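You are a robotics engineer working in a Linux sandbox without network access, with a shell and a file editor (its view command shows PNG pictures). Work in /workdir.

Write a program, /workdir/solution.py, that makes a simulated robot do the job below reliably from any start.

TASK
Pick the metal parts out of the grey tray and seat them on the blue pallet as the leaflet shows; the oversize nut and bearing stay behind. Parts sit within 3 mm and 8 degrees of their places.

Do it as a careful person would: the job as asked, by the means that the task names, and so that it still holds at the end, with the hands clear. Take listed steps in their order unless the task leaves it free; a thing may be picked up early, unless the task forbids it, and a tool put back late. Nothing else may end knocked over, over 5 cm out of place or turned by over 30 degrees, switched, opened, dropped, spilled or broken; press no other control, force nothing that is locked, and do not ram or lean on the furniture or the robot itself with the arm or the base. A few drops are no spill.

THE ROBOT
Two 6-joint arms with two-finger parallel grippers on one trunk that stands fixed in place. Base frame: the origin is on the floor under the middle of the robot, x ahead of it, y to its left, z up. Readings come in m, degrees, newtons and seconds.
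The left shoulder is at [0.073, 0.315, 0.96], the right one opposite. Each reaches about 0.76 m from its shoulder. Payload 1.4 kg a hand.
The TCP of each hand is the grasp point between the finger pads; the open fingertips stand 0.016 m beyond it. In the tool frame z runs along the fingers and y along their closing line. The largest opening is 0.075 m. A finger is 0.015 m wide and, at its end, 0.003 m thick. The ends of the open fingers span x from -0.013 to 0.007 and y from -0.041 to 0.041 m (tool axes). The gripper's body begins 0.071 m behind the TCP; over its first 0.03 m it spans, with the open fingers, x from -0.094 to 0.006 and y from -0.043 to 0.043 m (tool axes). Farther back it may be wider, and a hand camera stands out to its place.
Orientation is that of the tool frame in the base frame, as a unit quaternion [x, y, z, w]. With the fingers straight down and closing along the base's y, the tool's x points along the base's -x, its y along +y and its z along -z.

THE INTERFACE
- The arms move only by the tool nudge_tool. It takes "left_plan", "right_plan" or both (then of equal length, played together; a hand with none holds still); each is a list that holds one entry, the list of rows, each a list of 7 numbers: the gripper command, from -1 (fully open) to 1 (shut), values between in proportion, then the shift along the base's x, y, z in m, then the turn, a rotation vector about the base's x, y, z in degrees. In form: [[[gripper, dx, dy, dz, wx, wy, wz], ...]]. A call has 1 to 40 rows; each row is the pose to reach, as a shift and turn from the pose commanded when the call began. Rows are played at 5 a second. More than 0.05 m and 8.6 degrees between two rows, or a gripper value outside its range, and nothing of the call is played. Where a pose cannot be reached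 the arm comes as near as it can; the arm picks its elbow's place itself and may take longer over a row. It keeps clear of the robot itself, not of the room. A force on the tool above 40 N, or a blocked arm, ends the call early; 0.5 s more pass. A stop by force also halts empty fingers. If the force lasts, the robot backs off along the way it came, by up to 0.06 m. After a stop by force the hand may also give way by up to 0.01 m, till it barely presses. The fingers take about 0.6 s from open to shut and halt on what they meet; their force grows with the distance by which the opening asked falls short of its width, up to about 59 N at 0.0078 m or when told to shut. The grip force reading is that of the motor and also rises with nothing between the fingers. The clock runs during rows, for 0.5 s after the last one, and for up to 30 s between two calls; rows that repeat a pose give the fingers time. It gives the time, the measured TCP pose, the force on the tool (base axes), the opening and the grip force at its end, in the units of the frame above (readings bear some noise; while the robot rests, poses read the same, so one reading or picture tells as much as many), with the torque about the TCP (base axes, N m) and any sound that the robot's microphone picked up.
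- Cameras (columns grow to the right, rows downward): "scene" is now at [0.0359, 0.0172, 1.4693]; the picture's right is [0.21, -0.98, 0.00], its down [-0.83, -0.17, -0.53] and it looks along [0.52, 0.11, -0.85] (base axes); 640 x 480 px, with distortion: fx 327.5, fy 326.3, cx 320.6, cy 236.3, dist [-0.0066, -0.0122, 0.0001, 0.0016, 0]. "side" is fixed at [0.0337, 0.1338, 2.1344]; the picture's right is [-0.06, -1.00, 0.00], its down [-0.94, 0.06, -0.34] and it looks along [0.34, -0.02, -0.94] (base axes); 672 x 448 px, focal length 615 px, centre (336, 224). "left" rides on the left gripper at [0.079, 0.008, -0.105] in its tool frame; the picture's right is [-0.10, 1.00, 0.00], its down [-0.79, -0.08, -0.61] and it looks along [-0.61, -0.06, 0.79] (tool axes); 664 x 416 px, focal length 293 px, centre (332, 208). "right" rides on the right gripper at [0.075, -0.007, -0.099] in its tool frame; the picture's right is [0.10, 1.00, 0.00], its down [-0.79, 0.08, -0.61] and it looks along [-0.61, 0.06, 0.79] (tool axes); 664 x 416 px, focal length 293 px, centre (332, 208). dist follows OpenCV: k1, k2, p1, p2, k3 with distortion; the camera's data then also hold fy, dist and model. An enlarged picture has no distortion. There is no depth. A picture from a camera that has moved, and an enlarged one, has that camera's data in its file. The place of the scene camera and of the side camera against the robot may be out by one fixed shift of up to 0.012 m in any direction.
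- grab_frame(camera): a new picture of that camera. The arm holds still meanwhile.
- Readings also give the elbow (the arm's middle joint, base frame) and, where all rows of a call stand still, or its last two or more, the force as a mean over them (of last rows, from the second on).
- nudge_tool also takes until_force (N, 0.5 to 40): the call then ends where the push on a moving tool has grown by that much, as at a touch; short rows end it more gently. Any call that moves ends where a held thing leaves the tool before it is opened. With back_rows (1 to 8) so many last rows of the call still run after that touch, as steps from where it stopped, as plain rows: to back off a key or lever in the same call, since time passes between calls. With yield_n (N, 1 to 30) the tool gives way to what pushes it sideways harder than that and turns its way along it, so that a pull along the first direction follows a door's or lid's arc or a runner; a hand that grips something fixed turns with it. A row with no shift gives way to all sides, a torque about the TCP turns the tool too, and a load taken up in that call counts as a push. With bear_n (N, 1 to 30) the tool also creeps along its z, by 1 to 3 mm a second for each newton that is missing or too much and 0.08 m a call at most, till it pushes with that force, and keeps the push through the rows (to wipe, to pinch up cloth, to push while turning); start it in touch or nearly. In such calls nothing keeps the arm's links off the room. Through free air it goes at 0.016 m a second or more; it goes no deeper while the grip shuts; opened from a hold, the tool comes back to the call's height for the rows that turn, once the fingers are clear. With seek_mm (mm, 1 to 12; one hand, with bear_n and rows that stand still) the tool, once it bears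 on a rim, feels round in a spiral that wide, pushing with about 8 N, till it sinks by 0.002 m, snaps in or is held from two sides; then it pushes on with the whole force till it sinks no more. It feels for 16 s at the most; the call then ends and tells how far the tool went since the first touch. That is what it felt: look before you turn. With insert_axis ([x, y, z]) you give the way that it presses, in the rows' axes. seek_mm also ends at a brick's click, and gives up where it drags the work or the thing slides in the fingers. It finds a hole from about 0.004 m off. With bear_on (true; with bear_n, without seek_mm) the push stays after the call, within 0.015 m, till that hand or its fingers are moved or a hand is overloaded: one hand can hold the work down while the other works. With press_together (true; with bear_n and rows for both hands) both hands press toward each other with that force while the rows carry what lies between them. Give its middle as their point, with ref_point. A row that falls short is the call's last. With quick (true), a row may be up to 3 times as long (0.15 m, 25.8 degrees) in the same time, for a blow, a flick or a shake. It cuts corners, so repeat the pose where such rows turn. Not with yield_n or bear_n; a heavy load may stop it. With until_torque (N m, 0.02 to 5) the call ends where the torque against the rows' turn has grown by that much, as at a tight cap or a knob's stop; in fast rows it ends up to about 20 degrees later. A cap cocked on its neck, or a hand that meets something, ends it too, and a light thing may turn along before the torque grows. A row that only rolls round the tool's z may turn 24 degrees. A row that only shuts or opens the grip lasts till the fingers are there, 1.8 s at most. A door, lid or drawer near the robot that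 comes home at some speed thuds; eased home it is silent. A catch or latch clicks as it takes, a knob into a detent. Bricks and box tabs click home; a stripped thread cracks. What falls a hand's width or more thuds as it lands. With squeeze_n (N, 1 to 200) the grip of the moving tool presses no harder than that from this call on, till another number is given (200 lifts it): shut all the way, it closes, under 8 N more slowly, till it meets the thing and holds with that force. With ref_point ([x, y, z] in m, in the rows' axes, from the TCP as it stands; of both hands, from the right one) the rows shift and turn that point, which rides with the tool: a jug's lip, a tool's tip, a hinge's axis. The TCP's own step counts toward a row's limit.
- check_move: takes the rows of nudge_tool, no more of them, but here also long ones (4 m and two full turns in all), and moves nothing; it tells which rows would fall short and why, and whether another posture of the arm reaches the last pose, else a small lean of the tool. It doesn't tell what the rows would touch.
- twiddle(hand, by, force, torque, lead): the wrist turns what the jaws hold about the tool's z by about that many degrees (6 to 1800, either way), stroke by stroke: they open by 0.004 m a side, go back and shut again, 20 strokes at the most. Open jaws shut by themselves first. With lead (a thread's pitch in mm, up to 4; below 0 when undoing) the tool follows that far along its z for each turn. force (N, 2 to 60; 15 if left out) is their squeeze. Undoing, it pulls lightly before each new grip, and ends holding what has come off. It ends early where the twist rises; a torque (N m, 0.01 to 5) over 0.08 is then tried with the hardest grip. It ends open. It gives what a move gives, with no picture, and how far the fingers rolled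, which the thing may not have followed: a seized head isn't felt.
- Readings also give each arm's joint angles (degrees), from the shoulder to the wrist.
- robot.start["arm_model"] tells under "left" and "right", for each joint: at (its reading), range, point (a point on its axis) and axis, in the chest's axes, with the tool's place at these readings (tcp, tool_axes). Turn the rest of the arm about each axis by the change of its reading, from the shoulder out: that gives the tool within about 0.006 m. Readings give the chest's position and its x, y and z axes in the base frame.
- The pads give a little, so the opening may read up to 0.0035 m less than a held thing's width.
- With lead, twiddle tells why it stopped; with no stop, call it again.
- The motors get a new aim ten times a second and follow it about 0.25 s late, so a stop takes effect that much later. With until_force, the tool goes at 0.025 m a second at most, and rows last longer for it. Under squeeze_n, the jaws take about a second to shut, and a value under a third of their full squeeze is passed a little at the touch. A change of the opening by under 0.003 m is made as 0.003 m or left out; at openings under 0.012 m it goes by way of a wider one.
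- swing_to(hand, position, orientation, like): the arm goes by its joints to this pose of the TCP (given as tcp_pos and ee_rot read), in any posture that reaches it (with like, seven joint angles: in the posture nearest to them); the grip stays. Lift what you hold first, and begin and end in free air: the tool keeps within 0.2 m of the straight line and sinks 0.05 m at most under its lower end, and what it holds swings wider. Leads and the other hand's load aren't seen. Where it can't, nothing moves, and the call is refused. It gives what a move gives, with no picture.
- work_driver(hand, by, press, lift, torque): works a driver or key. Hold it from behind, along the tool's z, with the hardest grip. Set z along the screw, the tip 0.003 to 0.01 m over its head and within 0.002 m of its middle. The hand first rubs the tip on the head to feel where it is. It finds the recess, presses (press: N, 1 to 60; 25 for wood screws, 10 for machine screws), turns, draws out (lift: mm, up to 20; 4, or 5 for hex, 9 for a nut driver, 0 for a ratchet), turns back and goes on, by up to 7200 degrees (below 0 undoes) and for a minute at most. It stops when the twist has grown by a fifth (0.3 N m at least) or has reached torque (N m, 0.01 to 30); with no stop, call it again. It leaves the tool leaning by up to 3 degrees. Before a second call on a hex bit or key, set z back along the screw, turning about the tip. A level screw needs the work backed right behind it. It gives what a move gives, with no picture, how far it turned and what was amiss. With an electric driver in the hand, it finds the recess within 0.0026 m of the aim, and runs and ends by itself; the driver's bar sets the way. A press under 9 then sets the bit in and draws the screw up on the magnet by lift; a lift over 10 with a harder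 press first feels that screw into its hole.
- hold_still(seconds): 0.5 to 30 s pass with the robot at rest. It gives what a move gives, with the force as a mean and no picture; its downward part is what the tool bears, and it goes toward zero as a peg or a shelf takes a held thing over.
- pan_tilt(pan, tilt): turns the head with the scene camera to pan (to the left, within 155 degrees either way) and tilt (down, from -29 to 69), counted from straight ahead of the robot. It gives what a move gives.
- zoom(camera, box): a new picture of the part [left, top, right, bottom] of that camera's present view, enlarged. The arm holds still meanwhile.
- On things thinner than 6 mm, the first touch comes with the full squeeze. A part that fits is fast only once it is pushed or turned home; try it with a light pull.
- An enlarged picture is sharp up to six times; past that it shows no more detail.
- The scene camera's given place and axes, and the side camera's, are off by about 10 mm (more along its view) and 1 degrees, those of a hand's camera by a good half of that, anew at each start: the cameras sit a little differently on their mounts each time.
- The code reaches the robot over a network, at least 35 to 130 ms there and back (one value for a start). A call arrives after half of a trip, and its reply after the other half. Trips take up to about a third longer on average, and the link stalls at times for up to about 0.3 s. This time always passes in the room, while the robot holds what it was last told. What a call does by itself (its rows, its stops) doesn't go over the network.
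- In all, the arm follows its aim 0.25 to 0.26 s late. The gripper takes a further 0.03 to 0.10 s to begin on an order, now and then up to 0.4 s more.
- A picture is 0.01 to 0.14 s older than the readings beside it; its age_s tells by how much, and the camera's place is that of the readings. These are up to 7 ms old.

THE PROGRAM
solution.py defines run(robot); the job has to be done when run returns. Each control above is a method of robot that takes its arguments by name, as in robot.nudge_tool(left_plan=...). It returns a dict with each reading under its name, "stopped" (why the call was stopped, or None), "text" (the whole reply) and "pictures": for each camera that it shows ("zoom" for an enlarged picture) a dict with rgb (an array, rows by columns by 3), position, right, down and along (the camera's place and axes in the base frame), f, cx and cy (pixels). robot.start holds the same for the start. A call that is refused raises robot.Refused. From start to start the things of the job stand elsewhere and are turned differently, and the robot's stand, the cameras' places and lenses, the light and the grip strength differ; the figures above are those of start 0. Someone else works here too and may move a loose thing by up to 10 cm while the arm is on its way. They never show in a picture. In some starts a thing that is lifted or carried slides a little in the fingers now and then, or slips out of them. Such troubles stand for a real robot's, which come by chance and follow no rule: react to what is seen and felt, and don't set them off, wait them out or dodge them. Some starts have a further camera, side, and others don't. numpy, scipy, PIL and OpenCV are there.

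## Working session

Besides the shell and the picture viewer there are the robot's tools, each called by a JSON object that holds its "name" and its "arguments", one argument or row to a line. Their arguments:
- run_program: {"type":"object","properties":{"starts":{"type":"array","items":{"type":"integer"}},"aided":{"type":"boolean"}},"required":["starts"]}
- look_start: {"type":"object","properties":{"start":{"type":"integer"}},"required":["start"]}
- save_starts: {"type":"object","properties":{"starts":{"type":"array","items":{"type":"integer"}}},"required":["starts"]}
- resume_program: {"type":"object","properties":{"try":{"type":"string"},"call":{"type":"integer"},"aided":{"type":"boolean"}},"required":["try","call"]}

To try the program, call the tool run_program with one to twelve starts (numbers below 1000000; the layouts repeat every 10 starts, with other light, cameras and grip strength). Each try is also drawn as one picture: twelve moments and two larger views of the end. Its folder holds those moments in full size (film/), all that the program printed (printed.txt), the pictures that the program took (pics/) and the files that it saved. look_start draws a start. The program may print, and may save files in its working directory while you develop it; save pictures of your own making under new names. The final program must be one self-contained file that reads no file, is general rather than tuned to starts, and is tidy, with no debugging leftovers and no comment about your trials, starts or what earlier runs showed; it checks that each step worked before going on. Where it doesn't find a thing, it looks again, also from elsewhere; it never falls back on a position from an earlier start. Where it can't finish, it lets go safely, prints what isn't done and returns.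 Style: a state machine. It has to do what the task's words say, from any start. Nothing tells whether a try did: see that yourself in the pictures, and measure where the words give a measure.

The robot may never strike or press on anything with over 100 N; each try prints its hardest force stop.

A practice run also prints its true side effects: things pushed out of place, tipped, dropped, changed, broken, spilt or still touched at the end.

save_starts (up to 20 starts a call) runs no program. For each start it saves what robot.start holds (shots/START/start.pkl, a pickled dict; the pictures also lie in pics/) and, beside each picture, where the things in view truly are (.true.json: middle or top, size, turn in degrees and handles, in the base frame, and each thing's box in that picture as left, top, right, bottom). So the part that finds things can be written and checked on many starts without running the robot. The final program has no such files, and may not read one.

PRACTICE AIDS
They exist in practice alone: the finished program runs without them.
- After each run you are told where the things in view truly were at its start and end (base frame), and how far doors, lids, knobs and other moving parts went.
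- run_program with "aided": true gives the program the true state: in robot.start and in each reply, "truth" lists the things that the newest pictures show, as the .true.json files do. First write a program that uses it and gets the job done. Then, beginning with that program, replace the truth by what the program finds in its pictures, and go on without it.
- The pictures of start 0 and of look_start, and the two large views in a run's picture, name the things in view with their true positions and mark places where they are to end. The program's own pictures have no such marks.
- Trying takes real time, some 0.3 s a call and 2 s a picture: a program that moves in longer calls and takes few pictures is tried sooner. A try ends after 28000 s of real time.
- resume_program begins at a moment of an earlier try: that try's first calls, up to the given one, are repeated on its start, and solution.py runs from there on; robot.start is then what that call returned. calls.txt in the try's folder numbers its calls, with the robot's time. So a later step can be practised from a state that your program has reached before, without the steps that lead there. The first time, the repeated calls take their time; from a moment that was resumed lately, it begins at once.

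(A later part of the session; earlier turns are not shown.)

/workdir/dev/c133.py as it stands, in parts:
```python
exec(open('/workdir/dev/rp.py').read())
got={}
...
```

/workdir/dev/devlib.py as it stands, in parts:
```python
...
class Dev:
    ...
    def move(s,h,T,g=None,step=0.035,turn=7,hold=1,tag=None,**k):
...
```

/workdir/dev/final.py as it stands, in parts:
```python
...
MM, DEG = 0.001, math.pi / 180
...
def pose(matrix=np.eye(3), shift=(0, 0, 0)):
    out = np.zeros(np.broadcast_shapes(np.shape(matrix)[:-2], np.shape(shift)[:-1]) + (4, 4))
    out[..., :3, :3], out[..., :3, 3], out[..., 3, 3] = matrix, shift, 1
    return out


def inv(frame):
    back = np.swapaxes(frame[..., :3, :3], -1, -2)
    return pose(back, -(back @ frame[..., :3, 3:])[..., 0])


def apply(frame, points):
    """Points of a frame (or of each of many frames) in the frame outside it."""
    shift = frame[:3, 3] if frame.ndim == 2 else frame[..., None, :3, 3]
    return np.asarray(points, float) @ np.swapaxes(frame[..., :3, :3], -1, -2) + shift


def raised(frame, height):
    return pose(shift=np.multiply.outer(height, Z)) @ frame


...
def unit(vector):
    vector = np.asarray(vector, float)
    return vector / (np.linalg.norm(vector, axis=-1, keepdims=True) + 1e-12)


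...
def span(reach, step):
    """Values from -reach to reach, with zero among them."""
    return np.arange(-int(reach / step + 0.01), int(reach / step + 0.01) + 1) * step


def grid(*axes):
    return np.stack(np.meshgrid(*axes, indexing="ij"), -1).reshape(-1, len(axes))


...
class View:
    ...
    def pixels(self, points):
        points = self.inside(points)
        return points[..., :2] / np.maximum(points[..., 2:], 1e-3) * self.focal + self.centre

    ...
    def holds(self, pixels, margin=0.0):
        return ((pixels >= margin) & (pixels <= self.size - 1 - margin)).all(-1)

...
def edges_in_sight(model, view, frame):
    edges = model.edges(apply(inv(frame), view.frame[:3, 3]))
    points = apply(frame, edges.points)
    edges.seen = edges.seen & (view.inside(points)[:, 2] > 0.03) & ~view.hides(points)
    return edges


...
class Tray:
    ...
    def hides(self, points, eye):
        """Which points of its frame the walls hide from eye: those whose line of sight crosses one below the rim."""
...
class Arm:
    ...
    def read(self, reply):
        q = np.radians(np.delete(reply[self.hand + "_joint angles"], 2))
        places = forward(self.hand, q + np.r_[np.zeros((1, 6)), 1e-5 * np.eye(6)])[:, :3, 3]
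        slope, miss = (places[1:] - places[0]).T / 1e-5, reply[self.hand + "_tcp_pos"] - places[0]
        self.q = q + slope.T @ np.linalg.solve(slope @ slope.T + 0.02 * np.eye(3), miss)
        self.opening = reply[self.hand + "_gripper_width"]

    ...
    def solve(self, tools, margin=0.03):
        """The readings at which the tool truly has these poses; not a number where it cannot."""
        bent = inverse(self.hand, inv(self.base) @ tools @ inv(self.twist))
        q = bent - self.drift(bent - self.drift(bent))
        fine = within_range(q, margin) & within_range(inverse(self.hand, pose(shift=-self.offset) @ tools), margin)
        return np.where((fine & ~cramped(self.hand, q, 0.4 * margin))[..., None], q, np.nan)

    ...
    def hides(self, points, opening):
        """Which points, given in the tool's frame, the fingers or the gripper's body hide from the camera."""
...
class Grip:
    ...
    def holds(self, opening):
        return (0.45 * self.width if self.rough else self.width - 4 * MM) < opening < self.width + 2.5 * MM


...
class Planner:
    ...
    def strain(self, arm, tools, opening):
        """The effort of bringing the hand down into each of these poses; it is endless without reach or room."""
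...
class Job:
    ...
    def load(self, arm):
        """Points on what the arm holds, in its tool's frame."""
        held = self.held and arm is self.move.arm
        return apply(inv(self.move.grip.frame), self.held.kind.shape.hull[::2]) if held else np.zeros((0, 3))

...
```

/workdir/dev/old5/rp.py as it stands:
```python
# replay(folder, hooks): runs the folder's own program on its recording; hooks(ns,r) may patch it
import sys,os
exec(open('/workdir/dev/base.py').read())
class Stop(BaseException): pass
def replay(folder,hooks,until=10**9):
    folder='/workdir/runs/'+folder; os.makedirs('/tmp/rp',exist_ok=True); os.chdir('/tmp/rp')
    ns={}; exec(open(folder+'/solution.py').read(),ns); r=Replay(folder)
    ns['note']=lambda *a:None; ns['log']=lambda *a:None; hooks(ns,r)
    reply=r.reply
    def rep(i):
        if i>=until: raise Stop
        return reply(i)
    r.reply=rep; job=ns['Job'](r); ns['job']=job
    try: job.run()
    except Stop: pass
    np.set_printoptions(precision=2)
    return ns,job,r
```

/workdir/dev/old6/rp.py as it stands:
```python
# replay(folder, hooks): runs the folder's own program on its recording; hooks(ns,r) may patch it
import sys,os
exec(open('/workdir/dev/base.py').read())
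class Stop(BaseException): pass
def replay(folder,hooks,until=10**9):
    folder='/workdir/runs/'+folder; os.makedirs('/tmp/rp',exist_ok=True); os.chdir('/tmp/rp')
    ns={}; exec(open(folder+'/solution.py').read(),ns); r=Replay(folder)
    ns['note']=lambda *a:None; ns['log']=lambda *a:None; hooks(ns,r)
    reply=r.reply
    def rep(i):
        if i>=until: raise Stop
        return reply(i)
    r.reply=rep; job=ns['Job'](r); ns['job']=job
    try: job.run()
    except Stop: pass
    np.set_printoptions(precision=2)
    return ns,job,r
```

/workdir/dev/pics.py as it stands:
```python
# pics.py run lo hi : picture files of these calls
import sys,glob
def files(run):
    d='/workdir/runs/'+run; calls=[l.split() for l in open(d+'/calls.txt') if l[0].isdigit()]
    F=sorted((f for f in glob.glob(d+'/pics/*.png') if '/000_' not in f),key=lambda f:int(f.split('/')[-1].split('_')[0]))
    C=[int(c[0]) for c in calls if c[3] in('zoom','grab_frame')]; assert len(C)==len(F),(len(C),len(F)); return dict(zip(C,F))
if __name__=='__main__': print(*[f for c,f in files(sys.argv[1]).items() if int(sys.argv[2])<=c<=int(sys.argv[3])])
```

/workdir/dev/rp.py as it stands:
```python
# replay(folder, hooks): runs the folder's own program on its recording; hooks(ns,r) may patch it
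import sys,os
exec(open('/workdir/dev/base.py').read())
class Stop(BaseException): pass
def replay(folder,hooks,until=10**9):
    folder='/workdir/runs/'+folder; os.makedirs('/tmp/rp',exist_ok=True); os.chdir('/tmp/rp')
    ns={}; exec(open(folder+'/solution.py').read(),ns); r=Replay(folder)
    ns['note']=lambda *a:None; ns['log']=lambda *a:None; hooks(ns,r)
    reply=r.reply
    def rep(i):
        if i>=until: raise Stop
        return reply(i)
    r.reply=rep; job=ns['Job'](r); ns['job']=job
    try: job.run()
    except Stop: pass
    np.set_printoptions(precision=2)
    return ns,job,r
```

View /tmp/m.png

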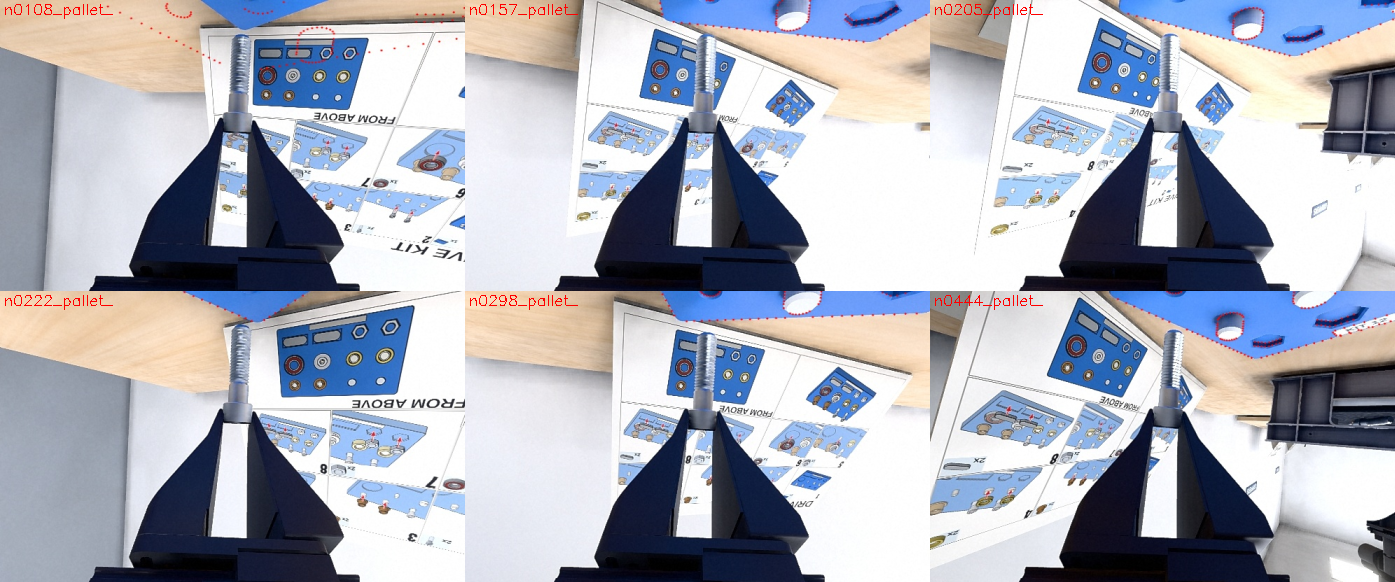

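```bash
cd /workdir/dev; cat vis.py
```

```text
# ---------------------------------------------------------------- pictures

GAMMA = 2.2
ANY, BRIGHT_IN, DARK_IN, BLUE_IN, BLUE_OUT = range(5)  # an edge's look: what is on its inner or outer side


class View:
    """One picture with its lens, the camera's pose, and a test for what the camera's own hand hides."""

    def __init__(self, picture):
        self.rgb = np.ascontiguousarray(picture["rgb"][:, :, :3], np.uint8)
        self.focal = np.array([picture["f"], picture.get("fy", picture["f"])], float)
        self.centre = np.array([picture["cx"], picture["cy"]], float)
        self.size = np.array(self.rgb.shape[1::-1])
        axes = np.array([picture["right"], picture["down"], picture["along"]], float).T
        self.frame = pose(Rotation.from_matrix(axes).as_matrix(), picture["position"])
        if picture.get("dist") is not None:
            lens = np.array([[self.focal[0], 0, self.centre[0]], [0, self.focal[1], self.centre[1]], [0, 0, 1]])
            self.rgb = cv2.undistort(self.rgb, lens, np.array(picture["dist"], float))
        self.hides = lambda points: np.zeros(len(points), bool)

    @functools.lru_cache(maxsize=6)
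    def smooth(self, sigma):
        """The light that each pixel got, blurred by sigma pixels."""
        return cv2.GaussianBlur((self.rgb / np.float32(255)) ** GAMMA, (0, 0), sigma)

    def inside(self, points):
        return (points - self.frame[:3, 3]) @ self.frame[:3, :3]

    def pixels(self, points):
        points = self.inside(points)
        return points[..., :2] / np.maximum(points[..., 2:], 1e-3) * self.focal + self.centre

    def scale(self, points):
        """Pixels per metre at these points."""
        return self.focal[0] / np.maximum(self.inside(points)[..., 2], 0.02)

    def rays(self, pixels):
        flat = (np.asarray(pixels, float) - self.centre) / self.focal
        return np.concatenate([flat, np.ones_like(flat[..., :1])], -1)

    def on_plane(self, pixels, height):
        """Where the pixels' rays meet the level plane at that height."""
        rays = self.rays(pixels) @ self.frame[:3, :3].T
        return self.frame[:3, 3] + rays * (height - self.frame[2, 3]) / np.minimum(rays[..., 2:], -1e-3)

    def holds(self, pixels, margin=0.0):
        return ((pixels >= margin) & (pixels <= self.size - 1 - margin)).all(-1)

    def sample(self, pixels, sigma=0.7):
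        pixels = np.asarray(pixels, np.float32)
        return cv2.remap(self.smooth(sigma), pixels[..., 0], pixels[..., 1], cv2.INTER_LINEAR,
                         borderMode=cv2.BORDER_REPLICATE)

    def silhouette(self, points, margin=0.0):
        """A mask of what the points' convex hull covers, widened by a margin (m)."""
        mask, depth = np.zeros(self.rgb.shape[:2], np.uint8), self.inside(points)[:, 2:] - 0.02
        front = depth[:, 0] > 0
        if front.any():
            ahead, share = points[front, None], depth[front, None] / (depth[front, None] - depth[~front])
            points = np.vstack([points[front], *(ahead + share * (points[~front] - ahead))])
            outline = cv2.convexHull(np.round(np.clip(self.pixels(points), -3e4, 3e4) * 8).astype(np.int32))
            cv2.fillConvexPoly(mask, outline, 1, cv2.LINE_8, 3)
            if margin:
                width = 2 * min(round(margin * self.scale(points[:front.sum()].mean(0))), 99) + 1
                cv2.polylines(mask, [outline], True, 1, width, cv2.LINE_8, 3)
        return mask.astype(bool)

    def hide(self, test):
        """From now on, the points that pass this test count as hidden too."""
        earlier = self.hides
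        self.hides = lambda points: earlier(points) | test(points)

    def mask_off(self, mask, beyond=math.inf):
        """Hides what lies under this mask of the picture, or beyond this distance."""
        self.hide(lambda points: mask[tuple(np.clip(self.pixels(points), 0, self.size - 1).astype(int).T[::-1])]
                  | (length(points - self.frame[:3, 3]) > beyond))


class Edges:
    """Sample points on a model's edges, each with the edge's run, its outer side and its look."""

    def __init__(self):
        self.groups = []

    def add(self, points, along, out, look, seen=True, weight=1.0):
        n = len(points)
        self.groups.append([np.broadcast_to(v, shape) for v, shape in (
            (points, (n, 3)), (along, (n, 3)), (out, (n, 3)), (look, n), (seen, n), (weight, n))])

    def done(self):
        self.points, self.along, self.out, self.look, self.seen, self.weight = (
            np.concatenate(column) for column in zip(*self.groups))
        return self


def circle(radius, count):
    turn = (np.arange(count) + 0.5) * 2 * math.pi / count
    out = np.stack([np.cos(turn), np.sin(turn), 0 * turn], 1)
    return radius * out, out


def polygon(vertices, spacing, margin):
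    """Points along a counter-clockwise polygon, clear of its corners, and their outward normals."""
    points, outs = [], []
    vertices = np.c_[vertices, np.zeros(len(vertices))]
    for a, b, count in zip(vertices, np.roll(vertices, -1, 0), spacing):
        run = unit(b - a)
        points.append(np.linspace(a + margin * run, b - margin * run, count))
        outs.append(np.tile(np.cross(run, Z), (count, 1)))
    return np.vstack(points), np.vstack(outs)


def rectangle(long, wide, counts, margin):
    return polygon(np.array([[1, -1], [1, 1], [-1, 1], [-1, -1]]) * [long / 2, wide / 2],
                   [counts[1], counts[0]] * 2, margin)


def hexagon(flats, count, margin):
    turn = np.arange(6) * math.pi / 3
    return polygon(np.c_[np.cos(turn), np.sin(turn)] * flats / math.sqrt(3), [count] * 6, margin)


def stadium(long, wide, count):
    arc, out = circle(wide / 2, 2 * count)
    arc = arc + np.sign(out[:, :1]) * X * (long - wide) / 2
    run = np.linspace(-1, 1, count)[:, None] * X * (long - wide) / 2
    return (np.vstack([arc, run + Y * wide / 2, run - Y * wide / 2]),
            np.vstack([out, np.tile(Y, (count, 1)), np.tile(-Y, (count, 1))]))


def flanks(eye, radius, low, high, count):
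    """The two outlines of an upright cylinder, seen from eye."""
    spread = math.acos(min(1.0, radius / max(math.hypot(eye[0], eye[1]), 1e-6)))
    turn = math.atan2(eye[1], eye[0]) + np.repeat([spread, -spread], count)
    out = np.stack([np.cos(turn), np.sin(turn), 0 * turn], 1)
    return radius * out + np.tile(np.linspace(low, high, count), 2)[:, None] * Z, out


def facing(points, normals, eye):
    return (unit(eye - points) * unit(normals)).sum(-1)


def behind_cylinder(points, eye, base, radius, height):
    """Which points an upright cylinder hides from eye."""
    start, run = points - base, eye - points
    rise = np.where(np.abs(run[:, 2]) < 1e-9, 1e-9, run[:, 2])
    ends = np.clip(np.sort(np.stack([-start[:, 2] / rise, (height - start[:, 2]) / rise]), 0), 0, 1)
    step = np.clip(-(start[:, :2] * run[:, :2]).sum(1) / ((run[:, :2] ** 2).sum(1) + 1e-12), *ends)
    return (ends[1] > ends[0]) & (np.linalg.norm(start[:, :2] + step[:, None] * run[:, :2], axis=1) < radius)


def response(change, look):
    """How strongly a colour change, from the inner to the outer side, has the expected look."""
    light = change.mean(-1)
    blue = change[..., 2] - change[..., 0]
    look = look.reshape(look.shape + (1,) * (light.ndim - 1))
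    return np.select([look == ANY, look == BRIGHT_IN, look == DARK_IN, look == BLUE_IN],
                     [np.sqrt((change ** 2).mean(-1)), -light, light, -0.7 * blue], 0.7 * blue)


def projected(view, frame, edges):
    """The edge points in the room and in the picture, and their outward normals in the picture."""
    points = apply(frame, edges.points)
    pixels = view.pixels(points)
    run = unit(view.pixels(points + 1e-4 * edges.along @ frame[:3, :3].T) - pixels)
    normals = run[:, ::-1] * [1, -1]
    outward = view.pixels(points + 1e-4 * edges.out @ frame[:3, :3].T) - pixels
    return points, pixels, normals * np.where((normals * outward).sum(1) < 0, -1, 1)[:, None]


def edges_in_sight(model, view, frame):
    edges = model.edges(apply(inv(frame), view.frame[:3, 3]))
    points = apply(frame, edges.points)
    edges.seen = edges.seen & (view.inside(points)[:, 2] > 0.03) & ~view.hides(points)
    return edges


def find_edges(view, frame, edges, reach):
    """Searches across each model edge, by reach (m), for the picture's edge."""
    points, pixels, normals = projected(view, frame, edges)
    index = np.flatnonzero(edges.seen & view.holds(pixels, 4))
    if not len(index):
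        return index, np.zeros((0, 2)), np.zeros((0, 2)), np.zeros(0)
    pixels, normals = pixels[index], normals[index]
    extent = np.clip(reach * view.scale(points[index]), 1.8, 40)
    half = int(np.ceil(extent.max())) + 2
    steps = np.arange(-half, half + 1.0)
    line = pixels[:, None] + steps[:, None] * normals[:, None]
    side = (normals[:, ::-1] * [1.2, -1.2])[:, None]
    profile = sum(view.sample(line + k * side) for k in (-1, 0, 1)) / 3
    levels = profile.mean(1, keepdims=True) + 0.004
    balance = (levels.max(-1, keepdims=True) / levels) ** (1 - 1 / GAMMA)
    boost = np.where(edges.look[index, None, None] == ANY, balance, 1)
    power = response((profile[:, 2:] - profile[:, :-2]) * boost, edges.look[index])
    steps = steps[2:-2]
    middle = power[:, 1:-1]
    peak = (middle >= power[:, :-2]) & (middle >= power[:, 2:]) & (middle > 0)
    peak &= (np.abs(steps) <= extent[:, None]) & view.holds(line[:, 2:-2], 1)
    level = cv2.blur(profile.max(-1), (5, 1))[:, 2:-2]
    contrast = np.maximum(middle, 0) / (GAMMA * (level + 0.004) ** (1 - 1 / GAMMA))
    merit = peak * np.sqrt(contrast) * np.exp(-0.7 * (steps / extent[:, None]) ** 2)
    best, rows = merit.argmax(1), np.arange(len(index))
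    before, top, after = (power[rows, best + k] for k in range(3))
    offset = steps[best] + np.clip(0.5 * (after - before) / np.maximum(2 * top - before - after, 1e-6), -0.5, 0.5)
    strength = np.clip((contrast[rows, best] - 0.015) / 0.06, 0, 1) * (merit[rows, best] > 0)
    return index, pixels + offset[:, None] * normals, normals, strength


class Fit:
    """A fitted pose, the share and the count of its edge points that were found, and its covariance."""

    def __init__(self, frame, share=0.0, count=0, covariance=None):
        self.frame, self.share, self.count, self.covariance = frame, share, count, covariance


def fit_edges(model, view, frame, covariance, reaches, prior=None):
    """Moves a model's pose until its edges lie on those of the picture, searching ever less far (reaches, mm).

    covariance: how far the pose may lie from the prior, along and about the model's axes.
    """
    prior = frame if prior is None else prior
    stiffness = np.linalg.inv(covariance)
    result = Fit(frame)
    for reach in np.array(reaches) * MM:
        edges = edges_in_sight(model, view, frame)
        index, pixels, normals, strength = find_edges(view, frame, edges, reach)
        if (strength > 0).sum() < 6:
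            return Fit(frame)
        points, weight, targets = edges.points[index], edges.weight[index], view.rays(pixels)[:, :2]
        for _ in range(4):
            inside = view.inside(apply(frame, points))
            depth = inside[:, 2]
            flat = inside[:, :2] / depth[:, None]
            miss = ((flat - targets) * normals).sum(1) * depth
            pull = np.c_[normals, -(normals * flat).sum(1)] @ view.frame[:3, :3].T @ frame[:3, :3]
            rows = np.c_[pull, np.cross(points, pull)]
            noise = np.hypot(0.5 * depth / view.focal[0], 0.12 * MM)
            width = np.maximum(noise * 1.5, reach * 0.3)
            trust = strength * weight / (1 + (miss / width) ** 2) ** 2 / np.maximum(noise, reach * 0.2) ** 2 / 3
            information = rows.T @ (rows * trust[:, None]) + stiffness
            slope = rows.T @ (trust * miss) + stiffness @ step_between(prior, frame)
            frame = moved(frame, -np.linalg.solve(information, slope))
        good = strength * (np.abs(miss) < 2.5 * noise)
        result = Fit(frame, (good * weight).sum() / weight.sum(), good.sum(), np.linalg.inv(information))
    return result


def rank(model, view, frames, blur):
    """Scores many poses, all like the middle one, by the contrast across the model's edges, blurred by blur (m)."""
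    frame = frames[len(frames) // 2]
    edges = edges_in_sight(model, view, frame)
    index = np.flatnonzero(edges.seen)
    index = index[::max(1, len(index) // 150)]
    if not len(index):
        return np.zeros(len(frames))
    normals = projected(view, frame, edges)[2][index]
    sigma = max(0.7, round(2 * blur * view.scale(frame[:3, 3])) / 2)
    scores = []
    for batch in np.array_split(frames, len(frames) // 400 + 1):
        pixels = np.clip(view.pixels(apply(batch, edges.points[index])), -100, 2000)
        inner, outer = (view.sample(pixels + k * sigma * normals, sigma) ** (1 / GAMMA) for k in (-1, 1))
        contrast = response((outer - inner).transpose(1, 0, 2), edges.look[index]).T
        scores.append((np.tanh(np.maximum(contrast, 0) / 0.15) * view.holds(pixels) * edges.weight[index]).mean(1))
    return np.concatenate(scores)


def distinct(frames, scores, count, apart, radius):
    """The best poses that differ by more than apart, judged at the origin and at radius from it."""
    marks = apply(frames, radius * np.array([0 * X, X, Z]))
    scores, chosen = scores.copy(), []
    while len(chosen) < count and scores.max() > 0:
        best = scores.argmax()
        chosen.append(frames[best])
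        scores[length(marks - marks[best]).max(1) < apart] = 0
    return chosen


def search(model, view, frame, centre, reach, step, turns=(0.0,), count=1):
    """The likeliest poses of a thing shifted over its ground and turned about centre."""
    shifts = pose(shift=grid(span(reach, step), span(reach, step), [0]) + centre)
    frames = [shifts @ pose(rot(turn * Z)) @ pose(shift=-centre) @ frame for turn in turns]
    scores = [rank(model, view, group, step / 2) for group in frames]
    return distinct(np.concatenate(frames), np.concatenate(scores), count, 2.2 * step, 0.02)


def spread(up, slide, sink, turn, tip):
    """The covariance of a pose: across and along the direction up (in its own frame), about it and off it."""
    upward = np.outer(up, up)
    covariance = np.zeros((6, 6))
    covariance[:3, :3] = slide ** 2 * (np.eye(3) - upward) + sink ** 2 * upward
    covariance[3:, 3:] = tip ** 2 * (np.eye(3) - upward) + turn ** 2 * upward
    return covariance


def hinged(pivot, spreads):
    """The covariance of a pose that is unsure by these spreads along and about the axes of pivot, a frame inside it."""
    lever = np.kron(np.eye(2), pivot[:3, :3])
    lever[:3, 3:] = np.cross(np.eye(3), pivot[:3, 3]) @ pivot[:3, :3]
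    return lever @ np.diag(np.square(spreads)) @ lever.T
```

```bash
cd /workdir/dev; export OMP_NUM_THREADS=1; cat > t88.py <<'E'
import glob,re,numpy as np,collections
rows=[]
for f in sorted(glob.glob('/workdir/runs/05[0-9]_*/log.txt')+glob.glob('/workdir/runs/04[0-9]_*/log.txt')):
    st=None;held=None;k=0;last=None
    for l in open(f):
        w=l.split()
        if len(w)==2: st=w[1]; k=0; last=None
        if len(w)>2 and w[1]=='held': held=w[2]
        if st=='line_up' and w[1]=='pallet' and w[0]!=last:
            last=w[0]
            try: rows.append((f.split('/')[-2],int(w[0]),held,k,float(w[2]),float(w[-1])))
            except: pass
            k+=1
print(len(rows))
for kind in('screw','bush','collar','pulley','bearing','nut','key'):
    for k in(0,1):
        c=np.array([r[5] for r in rows if r[2]==kind and r[3]==k and r[4]>.55]); print(kind,k,len(c),np.percentile(c,[0,1,5,25,50]).round(),(c<=100).sum())
print(collections.Counter(r[0] for r in rows if r[4]>.55 and r[5]<=100))
print([r for r in rows if r[4]<=.55][:40])
E
python t88.py
python - <<'E'
import pickle,numpy as np
for s,n in((188,195),(190,309),(193,306)):
    R=pickle.load(open('/workdir/runs/055_start%d/rec.pkl'%s,'rb'))
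    for i in (n-2,n-1):
        name,k,b=R['log'][i]
        if name!='nudge_tool': print(s,i,name); continue
        h=list(k)[0].split('_')[0]; rows=np.array(k[h+'_plan'][0])
        print(s,i+1,h,len(rows),'last',(rows[-1,1:4]*1e3).round(1),'pos',b[h+'_tcp_pos'],'F',b[h+'_force'],b['stopped'] and b['stopped'][:60]); 
        if b['stopped']: print((rows[:,1:4]*1e3).round(0).tolist()); print(b['text'][:400])
E
```

```text
1238
screw 0 123 [ 14.  14.  20.  93. 241.] 33
screw 1 90 [109. 109. 117. 225. 278.] 0
bush 0 101 [126. 141. 156. 217. 325.] 0
bush 1 100 [ 91.  94. 130. 196. 280.] 2
collar 0 98 [222. 236. 288. 419. 540.] 0
collar 1 98 [217. 262. 320. 400. 475.] 0
pulley 0 55 [319. 323. 361. 450. 632.] 0
pulley 1 55 [318. 354. 392. 454. 532.] 0
bearing 0 50 [279. 287. 320. 398. 547.] 0
bearing 1 49 [213. 237. 288. 343. 399.] 0
nut 0 109 [152. 160. 255. 388. 692.] 0
nut 1 108 [137. 157. 277. 422. 561.] 0
key 0 99 [480. 482. 520. 633. 767.] 0
key 1 99 [419. 433. 471. 541. 594.] 0
Counter({'055_start185': 22, '045_start135': 5, '053_start165': 4, '053_start170': 2, '045_start139': 1, '053_start169': 1})
[('040_start128', 461, 'nut', 0, 0.18, 90.6), ('045_start141', 320, 'bush', 1, 0.1, 30.22), ('049_start144', 104, 'nut', 0, 0.21, 72.58), ('052_start162', 372, 'nut', 1, 0.54, 373.06)]
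188 194 right 5 last [-0.   3.7  0. ] pos [0.4038, -0.3124, 0.8029] F [-0.3, 0.2, 1.4] None
188 195 right 5 last [ -0.8  -0.8 -26.9] pos [0.4038, -0.3126, 0.7844] F [1.0, -0.5, -1.2] stopped in row 5 (right hand): the force on the tool passed 
[[-2.0, -0.0, -5.0], [-2.0, -0.0, -11.0], [-1.0, -1.0, -18.0], [-1.0, -1.0, -24.0], [-1.0, -1.0, -27.0]]
time_s: 357.0
left_tcp_pos: [0.2195, 0.5042, 1.0228]
left_ee_rot: [-0.438, 0.898, 0.022, 0.047]
left_force: [-0.9, 0.2, -0.6]
left_wrist_torque: [0.03, -0.03, 0.01]
left_gripper_width: 0.0304
left_grasp_force: 0.1
left_joint angles: [-52.0, 2.0, 0.0, 92.1, 79.9, 89.9, -0.1]
left_elbow: [0.0779, 0.3231, 1.224]
right_tcp_pos: [0.4038, -0.3126, 0.7844]
right_ee_rot: [-0.007, 0.968, 0.001, 0.25]
right
190 308 left 4 last [-3.9 -5.5 -0.4] pos [0.4805, -0.0904, 0.8067] F [-0.9, 1.9, 1.0] None
190 309 left 5 last [  2.1   3.2 -23.3] pos [0.4808, -0.0904, 0.7897] F [-0.6, 0.8, -0.3] stopped in row 5 (left hand): the force on the tool passed i
[[-2.0, 0.0, -2.0], [-1.0, 0.0, -8.0], [3.0, 5.0, -15.0], [2.0, 3.0, -21.0], [2.0, 3.0, -23.0]]
time_s: 568.0
left_tcp_pos: [0.4808, -0.0904, 0.7897]
left_ee_rot: [0.121, 0.953, -0.036, 0.276]
left_force: [-0.6, 0.8, -0.3]
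left_wrist_torque: [0.0, 0.0, -0.02]
left_gripper_width: 0.0299
left_grasp_force: 59.3
left_joint angles: [45.5, 61.0, 0.0, 58.6, 31.9, 105.9, 27.0]
left_elbow: [0.236, 0.121, 1.088]
right_tcp_pos: [0.2192, -0.5032, 1.023]
right_ee_rot: [0.44, 0.897, -0.023, 0.046]
right_f
193 304 zoom
193 306 right 13 last [ 13.    7.9 -65.1] pos [0.5454, -0.0786, 0.8259] F [-2.7, -1.6, 0.5] stopped in row 10 (right hand): the force on the tool passed
[[3.0, 2.0, -4.0], [7.0, 4.0, -12.0], [11.0, 7.0, -22.0], [15.0, 9.0, -31.0], [17.0, 10.0, -34.0], [13.0, 8.0, -43.0], [16.0, 9.0, -39.0], [16.0, 10.0, -48.0], [13.0, 8.0, -65.0], [13.0, 8.0, -65.0], [13.0, 8.0, -65.0], [13.0, 8.0, -65.0], [13.0, 8.0, -65.0]]
time_s: 568.4
left_tcp_pos: [0.2198, 0.5038, 1.0233]
left_ee_rot: [-0.438, 0.898, 0.023, 0.048]
left_force: [0.2, 0.2, 1.2]
left_wrist_torque: [0.01, 0.01, 0.01]
left_gripper_width: 0.0336
left_grasp_force: 0.1
left_joint angles: [-51.9, 1.8, 0.0, 92.1, 79.9, 90.0, 0.1]
left_elbow: [0.0782, 0.3221, 1.2237]
right_tcp_pos: [0.5454, -0.0786, 0.8259]
right_ee_rot: [0.923, -0.385, 0.02, -0.008]
right_f
```

```bash
cd /workdir/dev; python pics.py 055_start193 303 312; ls ../runs/055_start193/n03[0-2]*
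```

```text
/workdir/runs/055_start193/pics/338_right.png /workdir/runs/055_start193/pics/339_zoom.png
../runs/055_start193/n0304_pallet_.jpg
../runs/055_start193/n0305_take_collar.jpg
../runs/055_start193/n0322_pallet_.jpg
../runs/055_start193/n0323_take_collar.jpg
```

```bash
cd /workdir/dev; export OMP_NUM_THREADS=1; cat base.py | head -60; cat > t89.py <<'E'
exec(open('/workdir/dev/rp.py').read())
import pickle
ns,job,r=replay('055_start185',lambda ns,r:None,until=106)
globals().update({k:v for k,v in ns.items() if not k.startswith('__')})
arm,grip,pl=job.move.arm,job.move.grip,job.planner
pal=job.scene.pallet; seat=job.move.seat
marks=apply(pal.frame,grid(span(0.12,0.02),span(0.08,0.02),[0]))
def count(tool):
    v=arm.lens; v.frame=tool@arm.mount; v.hides=lambda p:arm.hides(apply(inv(tool),p),0.017)
    e=edges_in_sight(pal,v,pal.frame); return (e.seen&v.holds(v.pixels(apply(pal.frame,e.points)),4)).sum()
def share(tool):
    v=arm.lens; v.frame=tool@arm.mount; return v.holds(v.pixels(marks)).mean()
for T in job.held.kind.turns:
    tool=pal.frame@seat.frame@T@grip.frame
    c=pl.strain(arm,raised(tool,[2*MM]),grip.opening)[0]
    if c<math.inf: print(round(c,1),'j6',round(arm.solve(tool)[5]/DEG),[count(raised(tool,h)) for h in(0.055,0.025)],[round(share(raised(tool,h)),2) for h in(0.055,0.025)],'back',[count(pose(shift=-d*unit(tool[:3,2]*[1,1,0]))@raised(tool,0.055)) for d in(0.03,0.06)])
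E
python t89.py
```

```text
for _f in ('kin','vis','shapes','pallet','arm','find','plan'): exec(open(f'/workdir/dev/{_f}.py').read())
import pickle,json,glob,sys,time
from scipy.optimize import least_squares
np.set_printoptions(precision=2,suppress=True,linewidth=190)
from mont import mont
from PIL import Image
def loadpic(path):
    j=json.load(open(path[:-4]+'.json')); j['rgb']=np.array(Image.open(path).convert('RGB')); return j
def draw(view,frame,model,scale=1,crop=None,im=None,col=(0,0,255)):
    if im is None: im=cv2.resize(view.rgb[:,:,::-1].copy(),None,fx=scale,fy=scale,interpolation=cv2.INTER_CUBIC)
    E=edges_in_sight(model,view,frame); P=apply(frame,E.points)
    U=(view.pixels(P[E.seen])+.5)*scale-.5
    for u in U:
        if abs(u).max()<5000: cv2.circle(im,tuple(int(x) for x in u*8),6,col,-1,cv2.LINE_AA,3)
    if crop and len(U): im=cv2.getRectSubPix(im,(crop,crop),tuple(map(float,(U.max(0)+U.min(0))/2)))
    return im
DEBUG=False
class Replay:
    """plays back a recorded run call by call"""
    class Refused(Exception): pass
    def __init__(s,folder):
        s.folder=folder; R=pickle.load(open(folder+'/rec.pkl','rb')); s.start,s.log,s.notes=R['start'],R['log'],R['notes']; s.i=0
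        files=sorted((f for f in glob.glob(folder+'/pics/*.png') if '/000_' not in f),key=lambda f:int(f.split('/')[-1].split('_')[0]))
        s.files=dict(zip([i for i,l in enumerate(s.log) if l[2]['pictures']],files))
    def reply(s,i):
        a=dict(s.log[i][2]); a['pictures']={c:dict(p,rgb=np.array(Image.open(s.files[i]).convert('RGB'))) for c,p in a['pictures'].items()}
        return a
    def __getattr__(s,name):
        def f(**k):
            assert s.log[s.i][0]==name,(s.i+1,s.log[s.i][0],name)
            s.i+=1; return s.reply(s.i-1)
        return f
def opening(folder):
    r=Replay(folder); link=Link(r); scene=Scene(link.head)
    for arm in link.arms:
        arm.swing(np.array([-25,-5,88,55,90,0])*DEG); ok=arm.find_fingertips(); arm.swing(PARK)
    link.head.turn(0,55)
    ok=scene.survey([apply(a.tool(),hand_points(a,a.opening)) for a in link.arms])
    return r,link,scene
def restored(s):
    """scene and calibrated arms from run 014"""
    r=Replay(f'/workdir/runs/014_start{s}'); link=Link(r); scene=Scene(link.head); n=r.notes[-1]
    _,scene.pallet.frame,scene.tray.frame,parts,scene.bare,scene.tall,C,cal=n
    link.head.whole=View(r.reply(13)['pictures']['scene']); link.head.whole.frame=C
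    scene.table.height=scene.tray.frame[2,3]-.117; scene.foam.height=scene.tray.frame[2,3]-.053; scene.pallet.frame[2,3]=scene.deck.height=scene.table.height+.025
    scene.parts=[Part(KINDS[k],f,scene.foam) for k,f in parts]
    for a,(e,m) in zip(link.arms,cal): a.adopt(e); a.mount=m; a.q=PARK
    return link,scene
3.3 j6 88 [np.int64(10), np.int64(79)] [np.float64(0.03), np.float64(0.21)] back [np.int64(64), np.int64(126)]
3.2 j6 62 [np.int64(8), np.int64(51)] [np.float64(0.02), np.float64(0.14)] back [np.int64(37), np.int64(86)]
3.0 j6 40 [np.int64(8), np.int64(50)] [np.float64(0.02), np.float64(0.12)] back [np.int64(34), np.int64(70)]
2.8 j6 23 [np.int64(8), np.int64(55)] [np.float64(0.02), np.float64(0.12)] back [np.int64(36), np.int64(72)]
2.9 j6 10 [np.int64(9), np.int64(62)] [np.float64(0.02), np.float64(0.14)] back [np.int64(52), np.int64(97)]
2.9 j6 -2 [np.int64(22), np.int64(87)] [np.float64(0.03), np.float64(0.19)] back [np.int64(80), np.int64(113)]
2.9 j6 -14 [np.int64(54), np.int64(107)] [np.float64(0.09), np.float64(0.24)] back [np.int64(105), np.int64(156)]
2.8 j6 -27 [np.int64(69), np.int64(118)] [np.float64(0.13), np.float64(0.28)] back [np.int64(130), np.int64(174)]
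3.0 j6 -44 [np.int64(113), np.int64(158)] [np.float64(0.2), np.float64(0.35)] back [np.int64(162), np.int64(206)]
3.2 j6 -66 [np.int64(154), np.int64(190)] [np.float64(0.28), np.float64(0.43)] back [np.int64(212), np.int64(268)]
3.4 j6 -92 [np.int64(206), np.int64(241)] [np.float64(0.37), np.float64(0.52)] back [np.int64(272), np.int64(318)]
```

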